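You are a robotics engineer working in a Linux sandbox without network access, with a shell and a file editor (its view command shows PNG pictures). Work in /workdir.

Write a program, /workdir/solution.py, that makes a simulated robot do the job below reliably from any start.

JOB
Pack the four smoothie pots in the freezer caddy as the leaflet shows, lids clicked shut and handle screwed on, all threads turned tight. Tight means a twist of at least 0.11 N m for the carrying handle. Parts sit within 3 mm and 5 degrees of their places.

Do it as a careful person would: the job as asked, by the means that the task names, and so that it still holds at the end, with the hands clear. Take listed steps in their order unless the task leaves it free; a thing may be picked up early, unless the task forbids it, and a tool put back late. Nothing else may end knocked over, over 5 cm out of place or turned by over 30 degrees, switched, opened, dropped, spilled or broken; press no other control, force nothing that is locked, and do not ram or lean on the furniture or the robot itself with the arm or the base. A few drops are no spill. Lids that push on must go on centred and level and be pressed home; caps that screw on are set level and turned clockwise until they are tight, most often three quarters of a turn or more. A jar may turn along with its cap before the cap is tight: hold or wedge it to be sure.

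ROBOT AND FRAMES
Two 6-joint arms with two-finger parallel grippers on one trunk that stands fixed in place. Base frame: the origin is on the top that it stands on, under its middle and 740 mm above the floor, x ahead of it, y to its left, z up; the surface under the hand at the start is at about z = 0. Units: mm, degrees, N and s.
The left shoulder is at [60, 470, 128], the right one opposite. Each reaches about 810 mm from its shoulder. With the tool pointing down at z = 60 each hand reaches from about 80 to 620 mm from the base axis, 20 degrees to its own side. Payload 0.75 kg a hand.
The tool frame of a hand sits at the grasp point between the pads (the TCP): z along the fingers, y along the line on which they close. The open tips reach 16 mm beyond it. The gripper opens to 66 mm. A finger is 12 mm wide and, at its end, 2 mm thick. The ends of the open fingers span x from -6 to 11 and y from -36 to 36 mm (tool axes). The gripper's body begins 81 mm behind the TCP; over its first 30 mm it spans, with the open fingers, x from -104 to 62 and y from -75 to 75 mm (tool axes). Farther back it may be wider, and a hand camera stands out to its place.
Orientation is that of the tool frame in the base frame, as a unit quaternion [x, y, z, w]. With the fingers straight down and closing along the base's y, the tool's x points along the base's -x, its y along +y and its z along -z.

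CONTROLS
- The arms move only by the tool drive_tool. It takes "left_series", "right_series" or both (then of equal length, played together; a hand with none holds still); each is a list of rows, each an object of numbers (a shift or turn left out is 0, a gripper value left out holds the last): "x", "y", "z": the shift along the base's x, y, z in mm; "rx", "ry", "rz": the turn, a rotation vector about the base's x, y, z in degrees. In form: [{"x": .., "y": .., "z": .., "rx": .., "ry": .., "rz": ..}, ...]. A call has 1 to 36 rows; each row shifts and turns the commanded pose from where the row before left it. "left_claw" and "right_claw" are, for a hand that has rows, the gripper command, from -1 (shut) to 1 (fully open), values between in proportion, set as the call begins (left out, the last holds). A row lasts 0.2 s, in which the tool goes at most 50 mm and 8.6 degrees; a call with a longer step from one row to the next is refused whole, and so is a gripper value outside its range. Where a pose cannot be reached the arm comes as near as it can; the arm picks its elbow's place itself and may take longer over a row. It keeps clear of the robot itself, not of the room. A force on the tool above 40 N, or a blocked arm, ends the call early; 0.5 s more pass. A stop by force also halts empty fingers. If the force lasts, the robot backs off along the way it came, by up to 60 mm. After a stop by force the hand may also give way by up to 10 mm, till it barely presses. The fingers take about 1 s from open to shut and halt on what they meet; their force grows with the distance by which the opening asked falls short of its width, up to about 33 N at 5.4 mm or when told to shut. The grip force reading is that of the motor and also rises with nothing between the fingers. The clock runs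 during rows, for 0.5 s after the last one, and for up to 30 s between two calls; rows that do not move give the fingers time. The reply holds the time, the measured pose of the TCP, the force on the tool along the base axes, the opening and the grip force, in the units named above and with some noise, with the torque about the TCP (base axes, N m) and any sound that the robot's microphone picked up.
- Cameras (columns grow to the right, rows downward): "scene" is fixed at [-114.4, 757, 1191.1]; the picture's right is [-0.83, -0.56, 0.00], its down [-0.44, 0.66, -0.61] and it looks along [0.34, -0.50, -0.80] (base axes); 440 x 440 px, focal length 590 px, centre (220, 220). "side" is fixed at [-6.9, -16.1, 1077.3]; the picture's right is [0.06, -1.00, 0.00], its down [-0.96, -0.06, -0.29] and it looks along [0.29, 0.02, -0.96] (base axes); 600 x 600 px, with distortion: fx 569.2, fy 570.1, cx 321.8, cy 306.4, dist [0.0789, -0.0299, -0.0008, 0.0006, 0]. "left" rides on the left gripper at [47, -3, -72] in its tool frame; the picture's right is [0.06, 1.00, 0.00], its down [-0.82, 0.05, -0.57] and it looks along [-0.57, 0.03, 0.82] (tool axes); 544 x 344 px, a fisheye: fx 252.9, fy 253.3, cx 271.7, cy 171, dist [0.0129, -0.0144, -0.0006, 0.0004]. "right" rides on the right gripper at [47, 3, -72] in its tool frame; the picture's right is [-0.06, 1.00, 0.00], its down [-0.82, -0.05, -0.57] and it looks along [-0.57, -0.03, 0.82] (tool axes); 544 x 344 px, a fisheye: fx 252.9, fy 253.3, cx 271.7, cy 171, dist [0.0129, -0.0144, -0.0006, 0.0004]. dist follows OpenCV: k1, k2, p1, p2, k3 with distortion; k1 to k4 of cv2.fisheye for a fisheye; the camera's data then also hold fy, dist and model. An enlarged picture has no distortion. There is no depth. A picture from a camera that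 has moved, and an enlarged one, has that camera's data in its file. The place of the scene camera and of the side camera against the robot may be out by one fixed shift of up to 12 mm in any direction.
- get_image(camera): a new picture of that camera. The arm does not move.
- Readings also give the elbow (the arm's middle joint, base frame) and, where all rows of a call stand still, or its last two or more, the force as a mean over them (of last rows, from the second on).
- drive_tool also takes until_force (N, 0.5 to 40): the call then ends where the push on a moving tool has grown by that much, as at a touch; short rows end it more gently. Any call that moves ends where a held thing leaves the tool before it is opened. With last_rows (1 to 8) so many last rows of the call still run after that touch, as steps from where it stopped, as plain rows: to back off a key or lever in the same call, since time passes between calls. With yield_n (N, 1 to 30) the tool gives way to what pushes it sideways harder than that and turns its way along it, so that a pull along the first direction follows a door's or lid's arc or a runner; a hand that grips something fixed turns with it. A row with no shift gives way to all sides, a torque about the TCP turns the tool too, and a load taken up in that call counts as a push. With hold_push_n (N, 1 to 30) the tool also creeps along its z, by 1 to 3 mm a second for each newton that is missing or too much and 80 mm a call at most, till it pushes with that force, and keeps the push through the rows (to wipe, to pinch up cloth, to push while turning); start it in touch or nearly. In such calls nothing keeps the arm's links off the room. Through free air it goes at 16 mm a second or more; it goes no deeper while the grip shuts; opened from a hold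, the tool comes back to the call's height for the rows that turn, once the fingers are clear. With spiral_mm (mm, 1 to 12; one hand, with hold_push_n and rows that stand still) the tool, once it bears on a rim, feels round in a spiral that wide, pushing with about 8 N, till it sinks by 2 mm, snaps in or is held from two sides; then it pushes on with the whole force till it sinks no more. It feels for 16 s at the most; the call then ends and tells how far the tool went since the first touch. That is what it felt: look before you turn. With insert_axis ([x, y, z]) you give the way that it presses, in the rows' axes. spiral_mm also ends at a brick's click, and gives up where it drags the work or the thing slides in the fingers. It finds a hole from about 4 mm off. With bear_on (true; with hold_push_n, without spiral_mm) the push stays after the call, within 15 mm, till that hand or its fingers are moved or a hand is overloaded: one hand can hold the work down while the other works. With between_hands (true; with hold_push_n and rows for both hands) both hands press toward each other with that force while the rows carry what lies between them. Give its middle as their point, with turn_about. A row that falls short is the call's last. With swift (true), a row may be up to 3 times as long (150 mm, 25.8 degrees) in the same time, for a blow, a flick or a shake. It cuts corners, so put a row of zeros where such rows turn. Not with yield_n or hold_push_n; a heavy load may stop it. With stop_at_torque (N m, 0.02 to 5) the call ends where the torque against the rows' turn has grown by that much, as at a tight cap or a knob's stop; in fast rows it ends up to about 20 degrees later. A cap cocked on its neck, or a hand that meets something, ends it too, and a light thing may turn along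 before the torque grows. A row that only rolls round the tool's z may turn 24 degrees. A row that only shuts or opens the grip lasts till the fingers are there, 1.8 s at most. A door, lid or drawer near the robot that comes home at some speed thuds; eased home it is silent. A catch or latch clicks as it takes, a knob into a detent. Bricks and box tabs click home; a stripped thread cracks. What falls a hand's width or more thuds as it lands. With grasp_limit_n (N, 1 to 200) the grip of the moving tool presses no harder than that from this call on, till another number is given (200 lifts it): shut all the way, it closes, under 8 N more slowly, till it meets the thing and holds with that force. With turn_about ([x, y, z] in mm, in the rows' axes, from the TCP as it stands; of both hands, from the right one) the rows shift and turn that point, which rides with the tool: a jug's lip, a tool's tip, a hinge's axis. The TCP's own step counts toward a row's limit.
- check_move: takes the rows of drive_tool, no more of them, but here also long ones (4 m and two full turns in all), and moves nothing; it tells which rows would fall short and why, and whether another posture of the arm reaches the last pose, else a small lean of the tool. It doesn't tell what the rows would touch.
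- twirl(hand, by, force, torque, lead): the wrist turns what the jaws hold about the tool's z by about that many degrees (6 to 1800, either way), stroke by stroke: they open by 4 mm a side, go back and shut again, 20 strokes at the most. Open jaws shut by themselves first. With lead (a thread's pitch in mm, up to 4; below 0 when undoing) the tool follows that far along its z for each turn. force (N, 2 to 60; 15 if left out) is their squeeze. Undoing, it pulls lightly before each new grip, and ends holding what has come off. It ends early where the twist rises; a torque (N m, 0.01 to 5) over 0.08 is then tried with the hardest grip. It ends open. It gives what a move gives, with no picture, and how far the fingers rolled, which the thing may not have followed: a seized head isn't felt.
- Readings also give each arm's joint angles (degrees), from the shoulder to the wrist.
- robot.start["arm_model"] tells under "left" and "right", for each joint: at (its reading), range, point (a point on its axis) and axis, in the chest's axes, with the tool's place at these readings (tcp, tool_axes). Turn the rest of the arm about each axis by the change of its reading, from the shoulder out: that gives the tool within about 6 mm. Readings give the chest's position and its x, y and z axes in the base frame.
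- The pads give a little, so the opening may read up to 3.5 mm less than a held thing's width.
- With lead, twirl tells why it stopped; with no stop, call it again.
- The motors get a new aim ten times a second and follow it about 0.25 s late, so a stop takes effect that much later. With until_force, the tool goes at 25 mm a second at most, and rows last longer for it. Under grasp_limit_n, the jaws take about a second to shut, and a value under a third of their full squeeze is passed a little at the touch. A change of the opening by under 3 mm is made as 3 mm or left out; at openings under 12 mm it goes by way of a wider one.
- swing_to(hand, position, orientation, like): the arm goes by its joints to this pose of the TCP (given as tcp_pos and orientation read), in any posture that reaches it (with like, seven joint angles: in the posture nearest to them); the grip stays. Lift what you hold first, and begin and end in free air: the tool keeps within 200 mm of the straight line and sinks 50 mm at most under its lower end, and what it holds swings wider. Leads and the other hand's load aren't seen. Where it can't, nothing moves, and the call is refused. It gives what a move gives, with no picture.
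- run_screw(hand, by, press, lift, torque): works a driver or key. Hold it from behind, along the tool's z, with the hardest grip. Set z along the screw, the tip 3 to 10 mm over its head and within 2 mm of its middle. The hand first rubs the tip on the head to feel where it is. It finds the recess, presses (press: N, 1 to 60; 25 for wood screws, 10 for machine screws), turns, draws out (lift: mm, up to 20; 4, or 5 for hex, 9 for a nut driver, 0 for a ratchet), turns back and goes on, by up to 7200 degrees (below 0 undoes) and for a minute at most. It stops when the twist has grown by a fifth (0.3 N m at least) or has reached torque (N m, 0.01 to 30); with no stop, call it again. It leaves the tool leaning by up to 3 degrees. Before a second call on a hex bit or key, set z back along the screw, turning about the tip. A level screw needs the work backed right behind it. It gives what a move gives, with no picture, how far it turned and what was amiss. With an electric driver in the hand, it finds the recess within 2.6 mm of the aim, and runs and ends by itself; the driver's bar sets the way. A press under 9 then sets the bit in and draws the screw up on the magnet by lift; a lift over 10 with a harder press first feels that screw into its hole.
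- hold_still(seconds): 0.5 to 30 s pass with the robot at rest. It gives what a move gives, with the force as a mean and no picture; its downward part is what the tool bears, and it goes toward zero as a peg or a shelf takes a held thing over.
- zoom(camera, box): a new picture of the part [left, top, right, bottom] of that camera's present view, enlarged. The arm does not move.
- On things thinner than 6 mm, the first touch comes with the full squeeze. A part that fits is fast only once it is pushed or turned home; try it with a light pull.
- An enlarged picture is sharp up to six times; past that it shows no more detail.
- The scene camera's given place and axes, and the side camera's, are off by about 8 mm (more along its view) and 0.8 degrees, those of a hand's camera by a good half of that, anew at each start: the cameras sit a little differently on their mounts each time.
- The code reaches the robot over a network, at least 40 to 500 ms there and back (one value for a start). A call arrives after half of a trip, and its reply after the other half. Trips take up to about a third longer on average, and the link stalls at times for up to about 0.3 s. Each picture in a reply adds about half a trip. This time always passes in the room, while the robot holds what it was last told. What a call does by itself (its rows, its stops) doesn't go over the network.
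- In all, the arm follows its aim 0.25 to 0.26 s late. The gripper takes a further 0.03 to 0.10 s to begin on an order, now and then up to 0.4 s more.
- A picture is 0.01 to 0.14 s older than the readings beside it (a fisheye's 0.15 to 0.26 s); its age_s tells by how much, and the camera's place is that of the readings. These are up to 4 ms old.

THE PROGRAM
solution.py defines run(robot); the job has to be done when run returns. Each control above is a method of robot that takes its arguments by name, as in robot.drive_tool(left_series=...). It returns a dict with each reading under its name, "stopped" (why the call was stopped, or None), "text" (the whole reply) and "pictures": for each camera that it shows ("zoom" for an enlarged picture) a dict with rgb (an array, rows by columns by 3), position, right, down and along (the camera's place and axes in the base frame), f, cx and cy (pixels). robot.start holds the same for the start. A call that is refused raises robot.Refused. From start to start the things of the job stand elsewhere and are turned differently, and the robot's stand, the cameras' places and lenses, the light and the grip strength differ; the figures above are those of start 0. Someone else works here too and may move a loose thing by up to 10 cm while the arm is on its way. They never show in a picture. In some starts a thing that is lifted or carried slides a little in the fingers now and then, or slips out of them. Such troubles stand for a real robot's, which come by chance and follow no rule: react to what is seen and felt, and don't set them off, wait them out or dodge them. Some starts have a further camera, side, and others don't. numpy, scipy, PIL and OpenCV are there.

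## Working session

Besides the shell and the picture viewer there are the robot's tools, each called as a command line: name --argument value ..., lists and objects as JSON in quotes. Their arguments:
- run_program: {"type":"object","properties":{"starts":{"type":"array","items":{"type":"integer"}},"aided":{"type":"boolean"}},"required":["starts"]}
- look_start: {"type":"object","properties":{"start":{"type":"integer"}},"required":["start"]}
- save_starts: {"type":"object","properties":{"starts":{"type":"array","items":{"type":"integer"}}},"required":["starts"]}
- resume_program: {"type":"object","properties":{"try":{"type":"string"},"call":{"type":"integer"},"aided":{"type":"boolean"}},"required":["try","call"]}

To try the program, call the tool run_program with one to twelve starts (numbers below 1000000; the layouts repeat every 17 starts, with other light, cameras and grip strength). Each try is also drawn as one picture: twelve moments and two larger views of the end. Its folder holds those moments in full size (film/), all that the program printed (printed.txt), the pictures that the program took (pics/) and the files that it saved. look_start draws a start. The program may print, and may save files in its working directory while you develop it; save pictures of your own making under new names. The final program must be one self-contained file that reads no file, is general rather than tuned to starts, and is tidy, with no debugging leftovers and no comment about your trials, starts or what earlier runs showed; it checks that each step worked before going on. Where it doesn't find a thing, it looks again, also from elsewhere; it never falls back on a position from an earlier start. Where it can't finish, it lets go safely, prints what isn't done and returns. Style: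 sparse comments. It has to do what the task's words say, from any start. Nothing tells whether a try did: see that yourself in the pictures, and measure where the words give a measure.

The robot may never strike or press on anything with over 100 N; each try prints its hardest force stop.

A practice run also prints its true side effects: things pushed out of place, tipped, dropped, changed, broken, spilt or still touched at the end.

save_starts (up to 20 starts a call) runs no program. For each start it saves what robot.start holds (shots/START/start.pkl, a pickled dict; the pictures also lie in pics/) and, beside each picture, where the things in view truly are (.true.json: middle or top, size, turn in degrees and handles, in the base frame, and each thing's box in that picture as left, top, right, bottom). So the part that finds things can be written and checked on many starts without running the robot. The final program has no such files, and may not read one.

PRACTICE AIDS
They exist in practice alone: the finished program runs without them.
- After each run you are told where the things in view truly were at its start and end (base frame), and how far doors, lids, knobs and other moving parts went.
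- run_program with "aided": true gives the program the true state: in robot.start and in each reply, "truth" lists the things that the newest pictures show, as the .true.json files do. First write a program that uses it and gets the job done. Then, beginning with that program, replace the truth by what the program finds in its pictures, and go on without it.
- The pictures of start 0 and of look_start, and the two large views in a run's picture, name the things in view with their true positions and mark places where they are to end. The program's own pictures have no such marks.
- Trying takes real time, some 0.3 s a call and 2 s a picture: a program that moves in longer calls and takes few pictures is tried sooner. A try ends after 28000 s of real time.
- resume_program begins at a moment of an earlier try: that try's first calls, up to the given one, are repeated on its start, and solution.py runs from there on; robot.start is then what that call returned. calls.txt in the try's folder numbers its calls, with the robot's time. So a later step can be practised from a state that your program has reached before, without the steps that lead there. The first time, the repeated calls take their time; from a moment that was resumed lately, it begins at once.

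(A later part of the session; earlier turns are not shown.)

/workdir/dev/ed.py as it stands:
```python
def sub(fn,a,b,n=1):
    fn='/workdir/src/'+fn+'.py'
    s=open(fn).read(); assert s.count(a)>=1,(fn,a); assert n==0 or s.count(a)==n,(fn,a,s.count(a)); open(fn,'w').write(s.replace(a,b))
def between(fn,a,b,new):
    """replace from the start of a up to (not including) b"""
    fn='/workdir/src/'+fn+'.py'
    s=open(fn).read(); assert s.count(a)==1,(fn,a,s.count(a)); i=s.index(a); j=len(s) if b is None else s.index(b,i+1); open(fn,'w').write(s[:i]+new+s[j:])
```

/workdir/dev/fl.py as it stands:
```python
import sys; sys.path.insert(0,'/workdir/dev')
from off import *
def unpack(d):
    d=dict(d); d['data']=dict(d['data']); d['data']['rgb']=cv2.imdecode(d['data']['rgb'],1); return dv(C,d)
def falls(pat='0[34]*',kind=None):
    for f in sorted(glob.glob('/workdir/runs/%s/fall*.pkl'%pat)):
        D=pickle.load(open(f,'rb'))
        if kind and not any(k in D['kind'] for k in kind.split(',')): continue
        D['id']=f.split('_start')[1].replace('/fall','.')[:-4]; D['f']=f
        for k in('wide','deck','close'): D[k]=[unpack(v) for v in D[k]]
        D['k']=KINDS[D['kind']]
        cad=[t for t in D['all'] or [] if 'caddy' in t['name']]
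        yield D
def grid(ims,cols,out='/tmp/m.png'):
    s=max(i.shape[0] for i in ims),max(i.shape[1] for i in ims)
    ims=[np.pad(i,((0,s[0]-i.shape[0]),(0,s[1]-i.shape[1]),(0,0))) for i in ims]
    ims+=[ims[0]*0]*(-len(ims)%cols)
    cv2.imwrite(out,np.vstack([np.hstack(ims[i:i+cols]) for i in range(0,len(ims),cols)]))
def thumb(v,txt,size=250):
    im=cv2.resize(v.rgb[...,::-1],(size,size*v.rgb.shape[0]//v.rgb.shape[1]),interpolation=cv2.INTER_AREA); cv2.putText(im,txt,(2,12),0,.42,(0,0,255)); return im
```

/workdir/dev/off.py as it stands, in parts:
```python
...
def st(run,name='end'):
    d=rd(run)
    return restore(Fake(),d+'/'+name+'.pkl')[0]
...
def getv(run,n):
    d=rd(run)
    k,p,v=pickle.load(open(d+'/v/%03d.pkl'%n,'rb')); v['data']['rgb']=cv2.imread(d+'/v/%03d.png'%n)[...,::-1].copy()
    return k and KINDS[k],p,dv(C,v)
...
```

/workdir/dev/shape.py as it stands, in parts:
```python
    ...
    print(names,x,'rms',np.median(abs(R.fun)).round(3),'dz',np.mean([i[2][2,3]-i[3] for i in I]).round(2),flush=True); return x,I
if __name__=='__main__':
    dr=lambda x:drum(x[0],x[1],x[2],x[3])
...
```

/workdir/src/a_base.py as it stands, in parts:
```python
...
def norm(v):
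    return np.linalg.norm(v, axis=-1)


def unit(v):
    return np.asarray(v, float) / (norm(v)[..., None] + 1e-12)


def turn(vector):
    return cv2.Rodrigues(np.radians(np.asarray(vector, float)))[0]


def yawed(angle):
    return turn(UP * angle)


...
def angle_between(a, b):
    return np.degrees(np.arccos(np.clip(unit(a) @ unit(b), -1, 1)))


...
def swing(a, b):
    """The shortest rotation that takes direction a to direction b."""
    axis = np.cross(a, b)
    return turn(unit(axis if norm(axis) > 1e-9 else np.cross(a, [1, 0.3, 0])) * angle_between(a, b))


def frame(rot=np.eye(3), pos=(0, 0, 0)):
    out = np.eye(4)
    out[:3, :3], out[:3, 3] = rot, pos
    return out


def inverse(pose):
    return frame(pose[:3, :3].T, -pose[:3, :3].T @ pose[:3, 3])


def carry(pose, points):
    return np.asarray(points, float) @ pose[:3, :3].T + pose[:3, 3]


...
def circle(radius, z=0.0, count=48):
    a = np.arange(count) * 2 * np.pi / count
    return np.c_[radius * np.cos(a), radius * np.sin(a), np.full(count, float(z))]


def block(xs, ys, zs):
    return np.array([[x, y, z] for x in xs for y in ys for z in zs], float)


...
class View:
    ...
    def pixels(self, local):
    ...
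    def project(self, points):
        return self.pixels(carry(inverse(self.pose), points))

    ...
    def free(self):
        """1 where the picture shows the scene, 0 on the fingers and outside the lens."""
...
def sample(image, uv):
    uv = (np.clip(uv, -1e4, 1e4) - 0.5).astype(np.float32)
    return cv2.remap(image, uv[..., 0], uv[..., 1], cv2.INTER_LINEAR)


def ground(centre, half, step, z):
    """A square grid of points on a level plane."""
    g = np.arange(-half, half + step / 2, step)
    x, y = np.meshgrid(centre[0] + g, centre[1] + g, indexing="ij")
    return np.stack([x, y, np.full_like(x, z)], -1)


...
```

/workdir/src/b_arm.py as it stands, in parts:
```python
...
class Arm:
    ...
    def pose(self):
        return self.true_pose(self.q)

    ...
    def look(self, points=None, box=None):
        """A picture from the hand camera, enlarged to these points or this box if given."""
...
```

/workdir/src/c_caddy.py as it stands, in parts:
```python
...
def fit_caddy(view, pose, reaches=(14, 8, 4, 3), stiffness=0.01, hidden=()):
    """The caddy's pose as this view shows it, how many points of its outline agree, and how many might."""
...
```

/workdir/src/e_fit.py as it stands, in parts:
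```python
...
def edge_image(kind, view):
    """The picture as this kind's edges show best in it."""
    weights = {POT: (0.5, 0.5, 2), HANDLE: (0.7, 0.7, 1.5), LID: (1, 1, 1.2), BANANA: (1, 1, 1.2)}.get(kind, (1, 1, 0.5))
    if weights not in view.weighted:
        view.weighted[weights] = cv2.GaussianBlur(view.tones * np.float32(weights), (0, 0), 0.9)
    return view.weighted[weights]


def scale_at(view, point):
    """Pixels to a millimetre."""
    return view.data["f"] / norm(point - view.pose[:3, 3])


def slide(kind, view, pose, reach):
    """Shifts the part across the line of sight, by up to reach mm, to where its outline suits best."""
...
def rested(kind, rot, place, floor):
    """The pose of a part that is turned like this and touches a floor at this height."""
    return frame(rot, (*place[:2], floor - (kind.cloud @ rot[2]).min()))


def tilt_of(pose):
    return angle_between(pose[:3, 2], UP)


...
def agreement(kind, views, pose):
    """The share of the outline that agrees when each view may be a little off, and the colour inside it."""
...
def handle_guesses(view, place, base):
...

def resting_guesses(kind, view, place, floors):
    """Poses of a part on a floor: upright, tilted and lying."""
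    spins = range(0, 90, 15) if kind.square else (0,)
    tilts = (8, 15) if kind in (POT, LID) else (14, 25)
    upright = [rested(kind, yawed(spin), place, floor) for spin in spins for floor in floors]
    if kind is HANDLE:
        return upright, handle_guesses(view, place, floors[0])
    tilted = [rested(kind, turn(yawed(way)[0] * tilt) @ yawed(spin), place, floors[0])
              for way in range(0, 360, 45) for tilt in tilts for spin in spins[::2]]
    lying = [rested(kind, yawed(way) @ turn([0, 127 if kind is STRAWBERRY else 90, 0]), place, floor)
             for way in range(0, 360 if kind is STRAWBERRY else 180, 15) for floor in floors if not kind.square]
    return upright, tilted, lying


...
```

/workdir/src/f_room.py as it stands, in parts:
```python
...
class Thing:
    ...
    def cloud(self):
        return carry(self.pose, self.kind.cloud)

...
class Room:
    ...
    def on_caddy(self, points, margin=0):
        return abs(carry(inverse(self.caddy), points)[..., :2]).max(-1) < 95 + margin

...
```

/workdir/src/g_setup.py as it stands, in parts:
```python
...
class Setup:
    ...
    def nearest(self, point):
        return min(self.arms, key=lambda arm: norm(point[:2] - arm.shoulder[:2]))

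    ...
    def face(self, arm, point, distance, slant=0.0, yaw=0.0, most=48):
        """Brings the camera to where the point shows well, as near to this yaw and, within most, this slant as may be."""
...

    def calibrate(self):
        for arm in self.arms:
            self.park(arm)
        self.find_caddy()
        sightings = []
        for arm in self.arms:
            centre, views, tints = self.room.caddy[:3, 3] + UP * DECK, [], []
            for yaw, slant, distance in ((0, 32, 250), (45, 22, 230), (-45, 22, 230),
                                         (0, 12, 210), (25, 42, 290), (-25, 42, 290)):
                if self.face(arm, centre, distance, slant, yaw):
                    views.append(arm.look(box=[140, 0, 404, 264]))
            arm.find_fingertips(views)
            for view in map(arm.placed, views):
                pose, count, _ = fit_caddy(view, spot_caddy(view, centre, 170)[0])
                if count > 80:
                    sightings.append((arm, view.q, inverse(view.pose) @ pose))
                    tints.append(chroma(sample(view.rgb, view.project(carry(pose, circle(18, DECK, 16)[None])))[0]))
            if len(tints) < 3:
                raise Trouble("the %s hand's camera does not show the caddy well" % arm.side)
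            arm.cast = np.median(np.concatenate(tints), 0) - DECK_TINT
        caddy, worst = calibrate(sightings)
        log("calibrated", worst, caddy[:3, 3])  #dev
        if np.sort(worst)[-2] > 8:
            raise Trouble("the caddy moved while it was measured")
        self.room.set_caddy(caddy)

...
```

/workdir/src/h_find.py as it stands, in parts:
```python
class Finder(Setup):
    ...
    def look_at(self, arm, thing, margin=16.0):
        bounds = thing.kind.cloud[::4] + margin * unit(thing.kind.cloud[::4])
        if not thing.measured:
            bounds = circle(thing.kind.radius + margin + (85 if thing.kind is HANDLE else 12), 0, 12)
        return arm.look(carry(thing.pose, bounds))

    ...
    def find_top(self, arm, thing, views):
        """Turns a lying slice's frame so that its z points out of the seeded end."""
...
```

View /tmp/m.png

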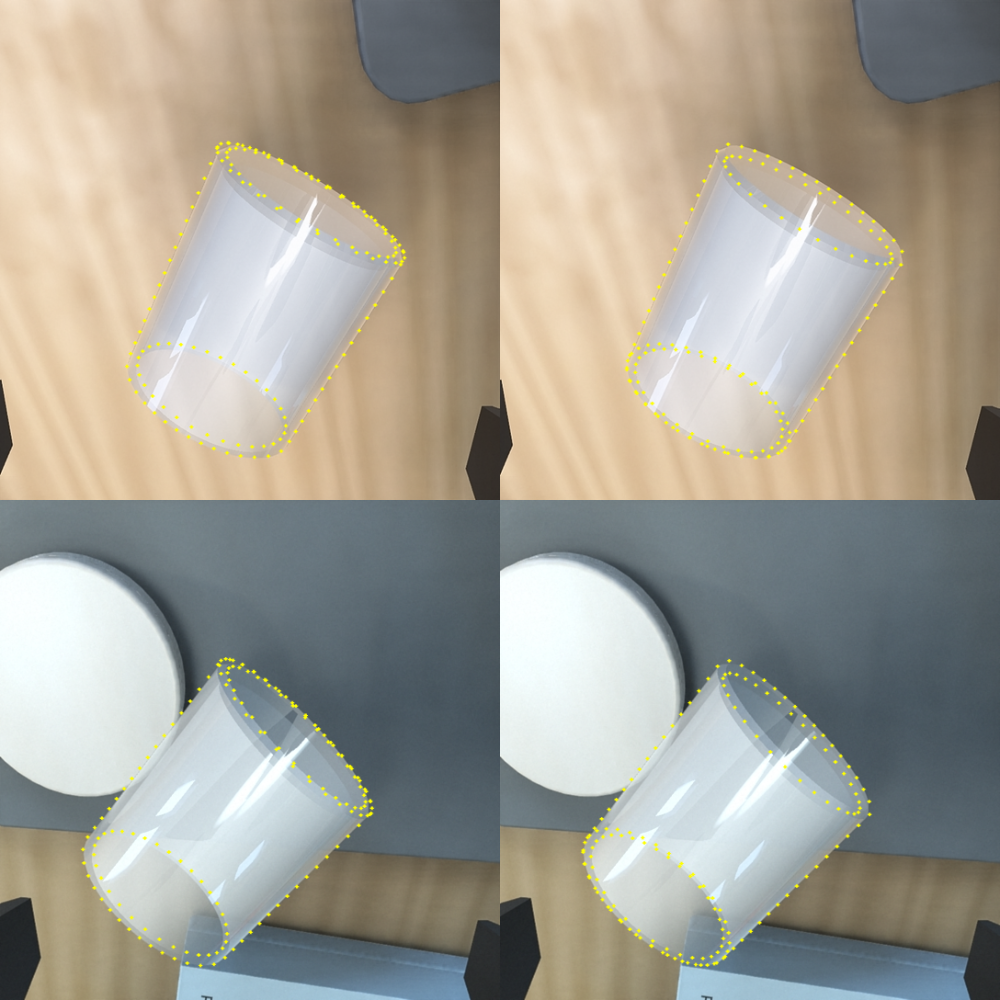

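```bash
cd /workdir/dev && cat > t2.py <<'E'
from fl import *
def edge_field(view,blur,eps=0.004,strong=0.06,pre=1.0):
    im=cv2.GaussianBlur(edge_image(POT,view),(0,0),pre)
    gy,gx=np.gradient(im,axis=(0,1))
    power=(gx*gx+gy*gy).sum(2)
    f=np.stack([(gx*gx-gy*gy).sum(2),2*(gx*gy).sum(2)],-1)/(power+eps**2)[...,None]
    loud=cv2.dilate(power,np.ones((7,7),np.uint8))
    f*= (view.free/(1+(loud/strong**2)**2))[...,None]
    return cv2.GaussianBlur(f.astype(np.float32),(0,0),blur)
def pot_score(view,field,axes,places):
    out=[]
    ring=circle(25.6,0,18)[[*range(18),0],:2].astype(np.float32)
    t=np.linspace(-30,30,8,dtype=np.float32)
    shape=np.r_[np.c_[ring,np.full(19,30.5)],np.c_[ring,np.full(19,-29)],np.c_[np.full(8,26),0*t,t],np.c_[np.full(8,-26),0*t,t]].astype(np.float32)
    keep=np.ones(len(shape)-1,bool); keep[[18,37,45]]=False
    for i in range(0,len(axes),20000):
        a=(axes[i:i+20000]@view.pose[:3,:3]).astype(np.float32); c=carry(inverse(view.pose),places[i:i+20000]).astype(np.float32)
        side=unit(np.cross(a,c)).astype(np.float32)
        uv=view.pixels(c[:,None]+shape@np.stack([side,np.cross(a,side),a],1))
        d=np.diff(uv,axis=1)[:,keep]; f=sample(field,uv[:,:-1][:,keep]+d/2)
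        dx,dy=d[...,0],d[...,1]; L=dx*dx+dy*dy+1e-6
        out.append((-(f[...,0]*(dx*dx-dy*dy)+f[...,1]*2*dx*dy)/np.sqrt(L)).sum(1)/np.sqrt(L).sum(1))
    return np.concatenate(out)
def deck_poses():
    A=[];Pp=[]
    g=ground((0,0),99,2.5,DECK+POT.half).reshape(-1,3); A.append(np.tile(UP,(len(g),1))); Pp.append(g)
    for at in WELLS.values():
        for tilt in range(0,60,5):
            for way in range(0,360,10 if tilt else 360):
                a=yawed(way)@turn([0,tilt,0])@UP
                g=np.array([[*at,0]])+np.array([yawed(way)@[r,s,z] for r in np.arange(-3,3.1,3)+tilt*0.4 for s in (-2.5,0,2.5) for z in ((53,56,59) if tilt else (45,))])
                A.append(np.tile(a,(len(g),1))); Pp.append(g)
    return np.concatenate(A),np.concatenate(Pp)
if __name__=='__main__':
  A,Pp=deck_poses(); print(len(A))
  DS=[D for D in falls(kind='pot') if D['deck'] and D['truth']['centre'][2]>44]
  for kw in (dict(),dict(strong=1),dict(strong=.03),dict(eps=.002),dict(eps=.008)):
    print(kw)
    for D in DS:
        cad=D['caddy']; a=A@cad[:3,:3].T; p=carry(cad,Pp); t0=time.time()
        s=np.mean([pot_score(v,edge_field(v,1.0*scale_at(v,cad[:3,3]+UP*60),**kw),a,p) for v in D['deck']],0)
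        c=np.array(D['truth']['centre']); near=(norm(p-c)<9)
        far=norm(p-c)>14
        for n,o in D['others']:
            if n=='pot': far&=norm(p-o[:3,3])>30
        i=np.argmax(s*near); j=np.argmax(s*far)
        print(' ',D['id'],'true %.3f'%s[i],'tilt',round(angle_between(a[i],UP)),D['truth']['tilt'],'err',(p[i]-c).round(),'false %.3f'%s[j],round(norm(p[j]-c)),round(angle_between(a[j],UP)),'%.1fs'%(time.time()-t0))
E
python t2.py
```

```text
49204
{}
  39.02 true 0.386 tilt 40 46 err [ 4.  5. -0.] false 0.259 78 10 1.3s
  48.00 true 0.374 tilt 25 25 err [ 6. -3. -3.] false 0.224 100 25 1.2s
  48.02 true 0.277 tilt 0 0 err [ 4. -3.  0.] false 0.198 155 15 1.0s
  49.00 true 0.302 tilt 0 0 err [ 2.  1. -0.] false 0.252 28 20 1.1s
  49.01 true 0.265 tilt 40 42 err [ 5. -4. -3.] false 0.230 99 20 1.0s
  49.02 true 0.308 tilt 40 40 err [ 6.  0. -0.] false 0.225 88 15 1.0s
  49.03 true 0.353 tilt 0 0 err [ 3. -0. -0.] false 0.252 25 25 1.1s
  50.00 true 0.218 tilt 45 49 err [ 8. -2. -3.] false 0.238 91 25 1.0s
  50.01 true 0.364 tilt 0 0 err [6. 3. 0.] false 0.216 99 5 1.0s
  50.02 true 0.242 tilt 35 36 err [ 6. -0.  0.] false 0.217 99 5 1.0s
  50.03 true 0.107 tilt 0 21 err [-0. -3. -7.] false 0.218 43 30 1.1s
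{'strong': 1}
  39.02 true 0.483 tilt 40 46 err [ 1.  5. -0.] false 0.550 85 25 1.0s
  48.00 true 0.523 tilt 25 25 err [ 4. -1.  3.] false 0.521 112 30 1.0s
  48.02 true 0.374 tilt 0 0 err [ 4. -3.  0.] false 0.523 118 30 1.1s
  49.00 true 0.361 tilt 0 0 err [ 2. -2. -0.] false 0.566 143 30 1.0s
  49.01 true 0.394 tilt 40 42 err [ 5. -4. -3.] false 0.545 81 30 1.1s
  49.02 true 0.448 tilt 35 40 err [ 4.  0. -0.] false 0.551 82 30 1.0s
  49.03 true 0.498 tilt 0 0 err [ 3. -0. -0.] false 0.427 24 30 1.0s
  50.00 true 0.390 tilt 45 49 err [ 8. -2. -3.] false 0.541 91 25 1.0s
  50.01 true 0.463 tilt 0 0 err [6. 3. 0.] false 0.536 134 25 0.9s
  50.02 true 0.398 tilt 30 36 err [ 5.  2. -3.] false 0.523 99 0 1.0s
  50.03 true 0.083 tilt 0 21 err [-0. -3. -7.] false 0.523 74 20 0.9s
{'strong': 0.03}
  39.02 true 0.271 tilt 40 46 err [ 1.  5. -0.] false 0.176 18 50 0.9s
  48.00 true 0.246 tilt 25 25 err [ 4. -5. -3.] false 0.129 101 30 0.9s
  48.02 true 0.167 tilt 0 0 err [ 4. -3.  0.] false 0.102 122 55 0.9s
  49.00 true 0.216 tilt 0 0 err [ 2. -2. -0.] false 0.163 20 25 0.9s
  49.01 true 0.179 tilt 40 42 err [ 5. -4. -3.] false 0.159 23 55 0.9s
  49.02 true 0.177 tilt 35 40 err [ 7.  3. -0.] false 0.141 84 30 0.9s
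  49.03 true 0.192 tilt 0 0 err [ 3. -0. -0.] false 0.138 100 30 0.9s
  50.00 true 0.087 tilt 45 49 err [ 8. -2. -3.] false 0.143 97 30 0.8s
  50.01 true 0.219 tilt 0 0 err [6. 3. 0.] false 0.130 15 20 0.9s
  50.02 true 0.164 tilt 35 36 err [ 6. -0.  0.] false 0.173 17 45 1.0s
  50.03 true 0.097 tilt 0 21 err [-0. -3. -7.] false 0.143 38 30 0.9s
{'eps': 0.002}
  39.02 true 0.439 tilt 40 46 err [ 4.  5. -0.] false 0.289 78 10 0.8s
  48.00 true 0.421 tilt 25 25 err [ 6. -3. -3.] false 0.248 100 30 0.9s
  48.02 true 0.324 tilt 0 0 err [ 4. -3.  0.] false 0.208 23 35 0.8s
  49.00 true 0.345 tilt 0 0 err [ 2.  1. -0.] false 0.284 28 20 0.9s
  49.01 true 0.292 tilt 40 42 err [ 5. -4. -3.] false 0.253 99 20 0.8s
  49.02 true 0.339 tilt 40 40 err [ 6.  0. -0.] false 0.244 84 30 0.9s
  49.03 true 0.382 tilt 0 0 err [ 3. -0. -0.] false 0.276 25 25 0.9s
  50.00 true 0.223 tilt 45 49 err [ 8. -2. -3.] false 0.259 95 30 0.9s
  50.01 true 0.414 tilt 0 0 err [6. 3. 0.] false 0.247 16 20 0.9s
  50.02 true 0.275 tilt 35 36 err [ 6. -0.  0.] false 0.257 16 40 0.9s
  50.03 true 0.132 tilt 0 21 err [-0. -3. -7.] false 0.257 43 30 1.0s
{'eps': 0.008}
  39.02 true 0.289 tilt 40 46 err [ 4.  5. -0.] false 0.210 80 10 1.0s
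  48.00 true 0.288 tilt 25 25 err [ 6. -3. -3.] false 0.192 97 20 1.0s
  48.02 true 0.204 tilt 0 0 err [ 4. -3.  0.] false 0.171 155 15 1.1s
  49.00 true 0.228 tilt 0 0 err [ 2.  1. -0.] false 0.198 28 20 1.0s
  49.01 true 0.207 tilt 40 42 err [ 5. -4. -3.] false 0.180 99 20 1.0s
  49.02 true 0.245 tilt 40 40 err [ 6.  0. -0.] false 0.183 88 15 1.1s
  49.03 true 0.290 tilt 0 0 err [ 3. -0. -0.] false 0.207 25 25 1.0s
  50.00 true 0.192 tilt 45 49 err [ 8. -2. -3.] false 0.207 91 25 1.1s
  50.01 true 0.275 tilt 0 0 err [6. 3. 0.] false 0.175 86 20 1.0s
  50.02 true 0.182 tilt 35 36 err [ 6. -0.  0.] false 0.173 104 20 1.0s
  50.03 true 0.067 tilt 0 21 err [-0. -3. -7.] false 0.173 66 20 1.0s
```

```bash
cd /workdir/dev && cat > t3.py <<'E'
from t2 import *
def hide_caddy(view,caddy,w=3.0):
    view.free=view.free.copy()
    curves=[circle(r,z)+(*at,0) for at in WELLS.values() for r,z in ((RING,DECK),(27.5,DECK),(27,DECK-6),(27,WELL_FLOOR))]
    curves+=[np.concatenate([block([95],np.linspace(-95,95,12),[z])@yawed(90*q).T for q in range(4)]) for z in (DECK,)]
    cv2.polylines(view.free,[view.project(carry(caddy,c)).astype(np.int32) for c in curves],True,0,int(w*scale_at(view,caddy[:3,3]+DECK*UP)))
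def find_pots(views,centre,half,floors,tilts,count,kw={},blurs=(2,1.3,.9,.6)):
    rng=np.random.default_rng(0)
    tilt,way=np.radians(rng.choice(tilts,count)),rng.uniform(0,2*np.pi,count)
    axes=np.c_[np.sin(tilt)*np.cos(way),np.sin(tilt)*np.sin(way),np.cos(tilt)]
    places=np.c_[centre[:2]+rng.uniform(-half,half,(count,2)),rng.choice(floors,count)+POT.radius*np.sin(tilt)+POT.half*np.cos(tilt)]
    for i,blur in enumerate(blurs):
        if i:
            places=(places[:,None]+rng.normal(0,1.3*blur,(len(places),200,3))*(np.arange(200)>0)[:,None]).reshape(-1,3)
            axes=unit(axes[:,None]+rng.normal(0,.05*blur,(len(axes),200,3))*(np.arange(200)>0)[:,None]).reshape(-1,3)
        s=np.mean([pot_score(v,edge_field(v,blur*scale_at(v,np.r_[centre[:2],50]),**kw),axes,places) for v in views],0)
        keep=[]
        for j in np.argsort(-s)[:20000]:
            if not keep or (norm(places[keep]-places[j])+20*norm(axes[keep]-axes[j])).min()>8:
                keep.append(j)
                if len(keep)==60: break
        places,axes,s=places[keep],axes[keep],s[keep]
    return places,axes,s
if __name__=='__main__':
  for kw in (dict(eps=.002,strong=1),dict(eps=.002,strong=.06)):
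    print(kw)
    for D in [D for D in falls(kind='pot') if D['deck'] and D['truth']['centre'][2]>44]:
        cad=D['caddy']; t0=time.time()
        for v in D['deck']: hide_caddy(v,fit_caddy(v,cad,(10,6,4,3),.3)[0])
        p,a,s=find_pots(D['deck'],cad[:3,3],110,np.arange(14,44,2),np.arange(0,91,5),400000,kw)
        c=np.array(D['truth']['centre']); near=(norm(p-c)<10); far=norm(p-c)>20
        for n,o in D['others']:
            if n=='pot': far&=norm(p-o[:3,3])>30
        i=np.argmax(s*near); j=np.argmax(s*far)
        print(' ',D['id'],'true %.3f'%(s*near)[i],'tilt',round(angle_between(a[i],UP)),D['truth']['tilt'],'err',(p[i]-c).round(),'false %.3f'%(s*far)[j],round(norm(p[j]-c)),round(angle_between(a[j],UP)),'%.1fs'%(time.time()-t0),flush=True)
E
python t3.py
```

```text
{'eps': 0.002, 'strong': 1}
  39.02 true 0.503 tilt 46 46 err [2. 2. 1.] false 0.374 124 11 9.4s
  48.00 true 0.442 tilt 26 25 err [ 4. -3.  3.] false 0.373 101 28 9.0s
  48.02 true 0.438 tilt 0 0 err [ 3. -2. -1.] false 0.321 21 2 9.1s
  49.00 true 0.469 tilt 2 0 err [1. 0. 2.] false 0.321 115 32 9.1s
  49.01 true 0.407 tilt 42 42 err [ 3. -3. -1.] false 0.320 136 28 9.3s
  49.02 true 0.486 tilt 40 40 err [ 3. -0. -0.] false 0.340 21 80 9.3s
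  49.03 true 0.478 tilt 2 0 err [ 2. -0.  0.] false 0.000 57 42 8.9s
  50.00 true 0.458 tilt 49 49 err [7. 2. 0.] false 0.381 131 7 9.0s
  50.01 true 0.518 tilt 0 0 err [ 5.  2. -1.] false 0.376 26 5 9.2s
  50.02 true 0.000 tilt 1 36 err [ 93. 125.   9.] false 0.383 98 8 9.4s
  50.03 true 0.377 tilt 20 21 err [4. 4. 3.] false 0.383 71 12 9.0s
{'eps': 0.002, 'strong': 0.06}
  39.02 true 0.422 tilt 45 46 err [1. 2. 2.] false 0.304 24 12 9.0s
  48.00 true 0.367 tilt 25 25 err [ 5. -4. -0.] false 0.250 106 73 9.4s
  48.02 true 0.367 tilt 0 0 err [ 3. -2. -2.] false 0.268 23 2 9.0s
  49.00 true 0.410 tilt 1 0 err [ 2. -1. -0.] false 0.234 110 42 9.2s
  49.01 true 0.315 tilt 42 42 err [ 4. -3. -1.] false 0.231 141 41 9.1s
  49.02 true 0.353 tilt 38 40 err [ 6. -1. -2.] false 0.240 21 78 9.2s
  49.03 true 0.351 tilt 1 0 err [ 4.  0. -0.] false 0.000 125 1 9.6s
  50.00 true 0.286 tilt 50 49 err [ 5. -1. -0.] false 0.260 105 31 9.4s
  50.01 true 0.409 tilt 2 0 err [5. 3. 1.] false 0.310 23 13 9.5s
  50.02 true 0.000 tilt 1 36 err [ 92. 125.  12.] false 0.254 169 7 9.8s
  50.03 true 0.344 tilt 20 21 err [3. 4. 3.] false 0.272 28 27 9.3s
```

```bash
cd /workdir/dev && python - <<'E'
from ed import *
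sub('e_fit','''def resting_guesses(''','''def edge_field(view, blur):
    """The direction of faint edges, as a vector with twice their angle."""
    gy, gx = np.gradient(cv2.GaussianBlur(edge_image(POT, view), (0, 0), view.data["f"] / 600), axis=(0, 1))
    power = (gx * gx + gy * gy).sum(2)
    weight = view.free / (power + 0.002 ** 2) / (1 + (cv2.dilate(power, np.ones((7, 7), np.uint8)) / 0.09 ** 2) ** 2)
    return cv2.GaussianBlur(np.stack([(gy * gy - gx * gx).sum(2) * weight, -2 * (gx * gy).sum(2) * weight], -1), (0, 0), blur)


def pot_score(view, field, places, axes):
    """How well the edges run along the two ends and sides of pots with these middles and axes."""
    curves = [np.r_[ring, ring[:1]] for ring in (circle(25.6, z, 18) for z in (-29, 30.5))]
    curves += [block([x], [0], np.linspace(-30, 30, 8)) for x in (-26, 26)]
    firsts = np.flatnonzero(np.concatenate([np.arange(len(curve))[::-1] for curve in curves]))
    axes, places = axes @ view.pose[:3, :3], carry(inverse(view.pose), places)
    sides = unit(np.cross(axes, places))
    uv = view.pixels(np.float32(places[:, None] + np.concatenate(curves) @ np.stack([sides, np.cross(axes, sides), axes], 1)))
    steps = uv[:, firsts + 1] - uv[:, firsts]
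    seen, dx, dy, length = sample(field, uv[:, firsts] + steps / 2), steps[..., 0], steps[..., 1], norm(steps) + 1e-3
    return ((seen[..., 0] * (dx * dx - dy * dy) + seen[..., 1] * 2 * dx * dy) / length).sum(1) / length.sum(1)


def spot_pots(views, centre, half, floors, tilts, keep_out=None):
    """Tries many poses of a pot and refines the best; gives poses and their scores, best first."""
    rng, count = np.random.default_rng(0), int(min(half * half * len(floors) * len(tilts) / 6, 2e6))
    tilt, way = np.radians(rng.choice(tilts, count)), rng.uniform(0, 2 * np.pi, count)
    axes = np.c_[np.sin(tilt) * np.cos(way), np.sin(tilt) * np.sin(way), np.cos(tilt)]
    places = np.c_[centre[:2] + rng.uniform(-half, half, (count, 2)),
                   rng.choice(floors, count) + POT.radius * np.sin(tilt) + POT.half * np.cos(tilt)]
    for blur in (2, 1.3, 0.9, 0.6):
        if blur < 2:
            places, axes = (np.r_[v, np.repeat(v, 200, 0) + rng.normal(0, spread * blur, (200 * len(v), 3))]
                            for v, spread in ((places, 1.3), (axes, 0.05)))
        axes, total, weight = unit(axes), np.zeros(len(axes)), np.zeros(len(axes))
        allowed = True if keep_out is None else ~keep_out(places)
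        for view in views:
            field = edge_field(view, blur * view.data["f"] / (view.pose[2, 3] - 10))
            steep = (unit(view.pose[:3, 3] - places)[:, 2] ** 4)
            near = np.flatnonzero((steep > 0.15) & allowed)
            for part in np.array_split(near, len(near) // 20000 + 1) if len(near) else ():
                part = part[sample(view.free, view.project(places[part][None]))[0] + half / 1000 > 0.03]
                total[part] += steep[part] * pot_score(view, field, places[part], axes[part])
                weight[part] += steep[part]
        score, kept = total / (weight + 0.2), []
        for i in np.argsort(-score)[:20000]:
            if len(kept) < 100 and (norm(places[kept] - places[i]) + 20 * norm(axes[kept] - axes[i]) > 8).all():
                kept.append(i)
        places, axes, score = places[kept], axes[kept], score[kept]
    return [(frame(swing(UP, axis), place), s) for place, axis, s in zip(places, axes, score)]


def resting_guesses(''')
sub('e_fit','''                part = part[sample(view.free, view.project(places[part][None]))[0] + half / 1000 > 0.03]
''','')
sub('e_fit','''            steep = (unit(view.pose[:3, 3] - places)[:, 2] ** 4)
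            near = np.flatnonzero((steep > 0.15) & allowed)
''','''            steep = unit(view.pose[:3, 3] - places)[:, 2] ** 4
            inside = (abs(view.project(places) / view.rgb.shape[1::-1] - 0.5) < 0.45).all(1)
            near = np.flatnonzero((steep > 0.15) & inside & allowed)
''')
sub('c_caddy','''def calibrate(''','''def hide_caddy(view, pose):
    """Masks the caddy's own edges in a view: they look like a pot's."""
    curves = [circle(radius, z) + (*at, 0) for at in WELLS.values()
              for radius, z in ((RING, DECK), (27.5, DECK), (27, DECK - 6), (27, WELL_FLOOR))]
    curves.append(np.concatenate([block([95], np.linspace(-95, 95, 12), [DECK]) @ yawed(90 * i).T for i in range(4)]))
    pose = fit_caddy(view, pose, (10, 6, 4, 3), 0.3)[0]
    width = int(3 * scale_at(view, carry(pose, UP * DECK)))
    cv2.polylines(view.free, [view.project(carry(pose, curve)).astype(np.int32) for curve in curves], True, 0, max(width, 2))
    return view


def calibrate(''')
E
cat > t4.py <<'E'
from fl import *
def rep(D,R,t0):
    p=np.array([r[0][:3,3] for r in R]); a=np.array([r[0][:3,2] for r in R]); s=np.array([r[1] for r in R])
    c=np.array(D['truth']['centre']); near=(norm(p-c)<11); far=norm(p-c)>30
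    i=np.argmax(s*near); j=np.argmax(s*far)
    print(' ',D['id'],'true %.3f'%(s*near)[i],'tilt',round(angle_between(a[i],UP)),D['truth']['tilt'],'err',(p[i]-c).round(),'false %.3f'%(s*far)[j],p[j].round(),round(angle_between(a[j],UP)),'%.1fs'%(time.time()-t0),flush=True)
if __name__=='__main__':
  for D in falls(kind='pot'):
    cad=D['caddy']; t0=time.time(); c=np.array(D['truth']['centre'])
    if c[2]<0: continue
    O=np.array([o[:2,3] for n,o in D['others'] if n=='pot'])
    out=lambda p:norm(p[:,None,:2]-O).min(1)<45
    if D['deck'] and c[2]>44:
        R=spot_pots([hide_caddy(v,cad) for v in D['deck']],cad[:3,3],110,np.arange(14,44,2),np.arange(0,91,5),out)
    else:
        R=spot_pots([hide_caddy(v,cad) for v in D['wide']],D['at'],200,(0,8),(0,90,90,90,90,90,90,90,90,90,90,90,90,90,90,90,*range(0,90,10)),lambda p:out(p)|(abs(carry(inverse(cad),p)[:,:2]).max(1)<100))
    rep(D,R,t0)
E
python t4.py
```

```text
  38.01 true 0.000 tilt 91 0 err [ -47. -166.    1.] false 0.360 [227. 104.  40.] 91 4.9s
  38.02 true 0.000 tilt 82 0 err [-104.  -98.   -4.] false 0.436 [205. 114.  35.] 82 4.9s
  39.00 true 0.623 tilt 1 0 err [ 0.  2. -3.] false 0.504 [ 67. 306.  47.] 19 5.9s
  39.01 true 0.646 tilt 4 0 err [1. 3. 0.] false 0.441 [261. 437.  33.] 93 6.4s
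  39.02 true 0.427 tilt 45 46 err [2. 3. 2.] false 0.283 [281.  65.  54.] 70 12.9s
  48.00 true 0.359 tilt 25 25 err [ 5. -4.  1.] false 0.271 [423.  56.  51.] 75 13.3s
  48.01 true 0.622 tilt 1 0 err [ 7. -1. -1.] false 0.386 [245. 356.  24.] 94 6.1s
  48.02 true 0.410 tilt 0 0 err [ 2. -2.  1.] false 0.242 [452.  71.  52.] 33 12.0s
  48.03 true 0.503 tilt 90 90 err [ 3. -3.  2.] false 0.387 [185. 223.  27.] 96 5.5s
  49.00 true 0.363 tilt 0 0 err [ 3. -1.  2.] false 0.272 [349.  88.  68.] 65 13.4s
  49.01 true 0.000 tilt 28 42 err [95. 97. -8.] false 0.247 [356.  46.  48.] 28 12.3s
  49.02 true 0.341 tilt 39 40 err [ 4. -1.  0.] false 0.232 [360.  90.  59.] 61 10.7s
  49.03 true 0.359 tilt 1 0 err [3. 1. 1.] false 0.229 [364.  92.  51.] 62 9.4s
  50.00 true 0.314 tilt 50 49 err [ 8.  1. -2.] false 0.285 [405. 103.  47.] 29 13.3s
  50.01 true 0.456 tilt 0 0 err [ 6.  2. -0.] false 0.262 [420. 131.  60.] 41 12.0s
  50.02 true 0.291 tilt 35 36 err [ 6. -0.  1.] false 0.234 [305.  93.  42.] 10 10.1s
  50.03 true 0.342 tilt 21 21 err [ 5.  4. -1.] false 0.265 [388.  73.  61.] 24 8.7s
```

```bash
cd /workdir/dev && python - <<'E'
from ed import *
sub('e_fit','int(min(half * half * len(floors) * len(tilts) / 6, 2e6))','int(min(0.4 * half * half * len(floors) * len(tilts), 3e6))')
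between('e_fit','def resting_guesses(',None,'''def flipped(pose):
    return pose @ frame(turn([180, 0, 0]))


def pot_guesses(views, place, floors):
    """Poses of a pot: upright on a floor, and any way up."""
    yield [rested(POT, np.eye(3), place, floor) for floor in floors or (DECK, WELL_FLOOR)]
    poses = [pose for pose, _ in spot_pots(views, place, 18, floors or range(14, 44, 2), range(0, 91, 5))[:3]]
    yield poses
    yield [flipped(pose) for pose in poses]


def resting_guesses(kind, view, place, floors):
    """Poses of a part on a floor: upright, tilted and lying."""
    spins = range(0, 90, 15) if kind.square else (0,)
    upright = [rested(kind, yawed(spin), place, floor) for spin in spins for floor in floors]
    if kind is HANDLE:
        return upright, handle_guesses(view, place, floors[0])
    tilted = [rested(kind, turn(yawed(way)[0] * tilt) @ yawed(spin), place, floors[0])
              for way in range(0, 360, 45) for tilt in ((8, 15) if kind is LID else (14, 25)) for spin in spins[::2]]
    lying = [rested(kind, yawed(way) @ turn([0, 127 if kind is STRAWBERRY else 90, 0]), place, floor)
             for way in range(0, 360 if kind is STRAWBERRY else 180, 15) for floor in floors if not kind.square]
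    return upright, tilted, lying


def free_guesses(kind, place):
    """Poses of a part with its middle at this place, more and more tilted."""
    bands = ((0, 20), (40, 60), (80, 100, 125)[:3 if kind in (STRAWBERRY, HANDLE) else 1])
    return [[frame(turn(yawed(way)[0] * tilt) @ yawed(spin), place) for tilt in tilts for way in range(0, 360, 24 if tilt else 360)
             for spin in range(0, 90, 22 if kind.square else 90)] for tilts in bands[:2 if kind.square else 3]]


def locate(kind, views, place, floors):
    """The pose of a loose part near this place, however it lies, and how well that agrees.

    With no floors given, the part may rest on anything.
    """
    if kind is POT:
        groups = pot_guesses(views, place, floors)
    else:
        groups = resting_guesses(kind, views[0], place, floors) if floors else free_guesses(kind, place)
    results = [(0.0, frame(pos=place))]
    for guesses in groups:
        for pose, _ in sorted((slide(kind, views[0], guess, 8) for guess in guesses), key=lambda r: -r[1])[:4]:
            pose = fit(kind, views[:1], pose, (4, 4, 3, 8, 8, 10), reaches=(4, 3, 2) if kind is HANDLE else (1.6, 1.2))[0]
            if len(views) > 1:
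                pose = fit(kind, views, pose, reaches=(2.5, 1.6))[0]
            pose = fit(kind, views, pose)[0]
            afloat = abs(carry(pose, kind.cloud)[:, 2].min() - floors).min() if floors else 0
            results.append((agreement(kind, views, pose) - 0.04 * max(afloat - 4, 0), pose))
        if max(r[0] for r in results) > 0.8 and kind is not STRAWBERRY:
            break
    share, pose = max(results, key=lambda r: r[0])
    return pose, share
''')
E
cat > t5.py <<'E'
from fl import *
ims=[]
rng=np.random.default_rng(1)
for D in falls(kind='pot'):
    cad=D['caddy']; t0=time.time(); c=np.array(D['truth']['centre'],float)
    if c[2]<0 or D['id'][:2]=='38': continue
    V=[hide_caddy(v,cad) for v in D['close'][:2]]; fl=() if c[2]>44 else (0,8)
    p,s=locate(POT,V[:1],c+rng.normal(0,3,3),fl); p2,s2=locate(POT,V,p[:3,3],fl)
    print(D['id'],D['truth']['tilt'],'| %.2f'%s,round(tilt_of(p)),(p[:3,3]-c).round(),'| %.2f'%s2,round(tilt_of(p2)),(p2[:3,3]-c).round(),'flip %.2f'%agreement(POT,V,fit(POT,V,flipped(p2))[0]),'%.1fs'%(time.time()-t0),flush=True)
for n in (22,23,24,25,26,27,29,30,31,37,41):
    k,p,v=getv((38,24),n); J=st((38,24)); hide_caddy(v,J.room.caddy)
    q,s=locate(POT,[v],p[:3,3],() if J.room.on_caddy(p[:3,3]) else (0,8)); print('false',n,'%.2f'%s,q[:3,3],round(tilt_of(q)))
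E
python t5.py
```

```text
39.00 0 | 0.86 0 [ 0.  2. -0.] | 0.85 0 [ 1.  2. -0.] flip 0.62 0.2s
39.01 0 | 0.87 0 [ 0.  2. -0.] | 0.83 1 [ 0.  2. -0.] flip 0.63 0.2s
39.02 46 | 0.55 45 [ 2.  3. -3.] | 0.47 45 [ 1.  3. -1.] flip 0.34 4.2s
48.00 25 | 0.62 25 [ 4. -4. -2.] | 0.62 24 [ 4. -3. -1.] flip 0.46 4.3s
48.01 0 | 0.88 0 [ 6. -2. -0.] | 0.86 0 [ 6. -2. -0.] flip 0.66 0.2s
48.02 0 | 0.67 0 [ 4. -3.  0.] | 0.72 0 [ 4. -3. -0.] flip 0.52 4.2s
48.03 90 | 0.64 91 [ 3. -4. -3.] | 0.64 90 [ 4. -2. -0.] flip 0.51 3.7s
49.00 0 | 0.66 1 [ 2. -0.  1.] | 0.69 0 [ 2. -0. -0.] flip 0.52 5.0s
49.01 42 | 0.61 42 [ 4. -1. -2.] | 0.64 42 [ 3. -1. -1.] flip 0.40 4.7s
49.02 40 | 0.47 74 [13.  2. 16.] | 0.62 40 [2. 0. 1.] flip 0.39 4.5s
49.03 0 | 0.71 0 [ 3. -1. -0.] | 0.72 0 [ 3. -1. -0.] flip 0.52 5.0s
50.00 49 | 0.56 49 [ 5.  0. -4.] | 0.38 49 [ 5.  2. -1.] flip 0.37 4.2s
50.01 0 | 0.67 0 [ 4.  2. -0.] | 0.68 0 [ 4.  2. -0.] flip 0.48 4.6s
50.02 36 | 0.59 97 [-19. -17.  -9.] | 0.36 87 [-23. -13. -11.] flip 0.28 4.9s
50.03 21 | 0.47 21 [4. 4. 5.] | 0.45 157 [5. 3. 0.] flip 0.41 4.5s
false 22 0.51 [189.02 191.29  40.15] 90
false 23 0.29 [325.25 176.72  46.18] 71
false 24 0.42 [ 423.99 -107.93   51.86] 57
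false 25 0.42 [ 432.43 -107.82   48.18] 73
false 26 0.26 [314.57  11.99  50.96] 136
false 27 0.31 [335.53 -88.44  50.43] 174
false 29 0.29 [-48.87 -96.02  39.59] 41
false 30 0.28 [-43.66 -71.14  33.56] 14
false 31 0.41 [522.4  550.85  36.45] 109
false 37 0.36 [312.1   19.69  54.75] 72
false 41 0.35 [ 439.25 -183.9    37.26] 79
```

```bash
cd /workdir/dev && cat > t5.py <<'E'
from fl import *
rng=np.random.default_rng(1)
def ps(V,p): return np.mean([pot_score(v,edge_field(v,.6*v.data['f']/(v.pose[2,3]-10)),p[None,:3,3],p[None,:3,2])[0] for v in V])
for D in falls(kind='pot'):
    cad=D['caddy']; t0=time.time(); c=np.array(D['truth']['centre'],float)
    if c[2]<0 or D['id'][:2]=='38' or D['id'] in('39.00','39.01','48.01'): continue
    V=[hide_caddy(v,cad) for v in D['close'][:2]]; fl=() if c[2]>44 else (0,8)
    p2,s2=locate(POT,V,c+rng.normal(0,3,3),fl)
    R=spot_pots(V,c,30,fl or range(14,44,2),range(0,91,5))
    F=spot_pots(V,c,50,fl or range(14,44,2),range(0,91,5),lambda p:norm(p-c)<30)
    f=[fit(POT,V,p)[0] for p,_ in F[:3]]
    print(D['id'],D['truth']['tilt'],'| %.2f %.2f'%(s2,ps(V,p2)),round(tilt_of(p2)),(p2[:3,3]-c).round(),'| spot %.2f'%R[0][1],(R[0][0][:3,3]-c).round(),'false %.2f %.2f'%(max(agreement(POT,V,p) for p in f),F[0][1]),flush=True)
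E
python t5.py
```

```text
39.02 46 | 0.48 0.31 45 [ 1.  3. -1.] | spot 0.29 [ 2.  3. -1.] false 0.29 0.18
48.00 25 | 0.62 0.31 24 [ 4. -3. -1.] | spot 0.31 [ 5. -3. -1.] false 0.33 0.21
48.02 0 | 0.72 0.29 0 [ 4. -3. -0.] | spot 0.40 [ 5. -2. -0.] false 0.25 0.26
48.03 90 | 0.64 0.48 90 [ 4. -1. -0.] | spot 0.48 [ 3. -3. -2.] false 0.23 0.20
49.00 0 | 0.71 0.33 0 [ 2. -0. -0.] | spot 0.39 [1. 1. 1.] false 0.36 0.22
49.01 42 | 0.67 0.30 42 [ 3. -1. -1.] | spot 0.34 [ 5.  0. -2.] false 0.34 0.28
49.02 40 | 0.61 0.25 40 [2. 0. 1.] | spot 0.32 [ 5. -0. -1.] false 0.45 0.23
49.03 0 | 0.72 0.23 0 [ 2. -1. -0.] | spot 0.33 [ 3. -0. -2.] false 0.30 0.23
50.00 49 | 0.42 0.30 49 [ 5.  1. -1.] | spot 0.27 [5. 2. 1.] false 0.28 0.21
50.01 0 | 0.69 0.32 0 [ 4.  2. -0.] | spot 0.38 [ 5.  4. -0.] false 0.26 0.29
50.02 36 | 0.63 0.22 36 [5. 1. 0.] | spot 0.32 [ 4. -0.  3.] false 0.33 0.27
50.03 21 | 0.68 0.24 21 [ 5.  2. -0.] | spot 0.32 [4. 3. 0.] false 0.25 0.22
```

```bash
cd /workdir/dev && python - <<'E'
from ed import *
between('h_find','    def look_at(','    def find_top','''    def look_at(self, arm, thing, margin=16.0):
        bounds = thing.kind.cloud[::4] + margin * unit(thing.kind.cloud[::4])
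        if not thing.measured:
            bounds = circle(thing.kind.radius + margin + (85 if thing.kind is HANDLE else 12), 0, 12)
        view = arm.look(carry(thing.pose, bounds))
        return hide_caddy(view, self.room.caddy) if thing.kind is POT and self.room.on_caddy(thing.at, 25) else view

    def inspect(self, thing, brief=False):
        """Measures a loose part from two sides; tells whether it is there."""
        views, kind, arm = [], thing.kind, self.nearest(thing.at)
        aloft, share = self.room.on_caddy(thing.at), 0
        if aloft and thing.at[2] < WELL_FLOOR + kind.half - 5:
            return False
        steeper = 13 * (aloft and kind is not POT)
        for distance, slant, yaw in ((200, 22 - steeper, -35), (150, 36 - steeper, 35))[:2 - brief]:
            if not self.face(arm, thing.at, distance + 70 * (kind is HANDLE), slant, yaw):
                continue
            views.append(self.look_at(arm, thing, 40 if kind is HANDLE else 18))
            pose, share = locate(kind, views, thing.at, () if aloft else (0, BOARD))
            log("  inspect", kind.name, round(share, 2), pose[:3, 3], "tilt", round(tilt_of(pose), 1), view=(kind, pose, views[-1]))  #dev
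            # One view of a clear pot can mislead.
            if kind is POT and len(views) == 1 and not brief and 0.3 < share < 0.75:
                continue
            if share < (0.3 if kind is HANDLE else 0.4 if aloft else 0.5):
                return False
            thing.pose, thing.measured = pose, True
        if not share:
            return False
        if tilt_of(thing.pose) < (9 if kind in (MANGO, STRAWBERRY) else 4):
            level = frame(swing(thing.pose[:3, 2], UP) @ thing.pose[:3, :3], thing.at)
            if kind is HANDLE and not aloft:
                level[2, 3] = self.room.floor(thing.at[None])[0] + kind.half
            thing.pose = fit(kind, views, level, (5, 5, 0.1 if kind is HANDLE else 5, 0.01, 0.01, 10))[0]
        if kind in (BANANA, KIWI) and tilt_of(thing.pose) > 60:
            self.find_top(arm, thing, views)
        return True

''')
E
cat > t1.py <<'E'
from fl import *
ims=[]
for D in falls(kind='block,lid,kiwi,banana'):
    t=D['truth']; print(D['id'],D['kind'],np.round(t['centre']),t['tilt'],end=' | ')
    if D['id'] in('38.10','49.05','50.10'): ims+=[thumb(v,D['id'],400) for v in D['close'][:4]]
grid(ims,4)
E
python t1.py
```

```text
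38.04 blueberry block [302. -29.  25.] 0 | 38.05 raspberry block [327. -55.  47.] 0 | 38.07 kiwi [ 291. -288.   17.] 0 | 38.08 lid [243. 264.  14.] 0 | 38.09 lid [ 85. 150.  30.] 91 | 38.10 carrot block [299.  -2.  55.] 96 | 39.05 carrot block [ 240. -294.   19.] 0 | 39.06 lid [  86. -144.    6.] 180 | 39.07 banana [ 156. -134.   14.] 90 | 39.08 kiwi [ 283. -303.   17.] 0 | 39.11 blueberry block [ 279. -135.   19.] 0 | 43.09 lid [315. 411.  18.] 26 | 43.10 spinach block [186. -52.  47.] 0 | 48.04 carrot block [ 118. -185.   11.] 0 | 49.04 lid [132. 120.   6.] 0 | 49.05 carrot block [ 262. -286.   27.] 96 | 49.06 spinach block [ 268. -396.   11.] 0 | 49.07 lid [115.  31.   6.] 180 | 49.11 kiwi [371. -69.  45.] 0 | 50.04 kiwi [395. -89.  17.] 180 | 50.06 raspberry block [ 411. -366.   11.] 0 | 50.07 banana [304.  82.  26.] 0 | 50.08 lid [296.  97.  43.] 2 | 50.09 lid [429. 383.  20.] 168 | 50.10 carrot block [314.  58.  56.] 96 | 50.11 lid [336. 172.  28.] 148 | 
```

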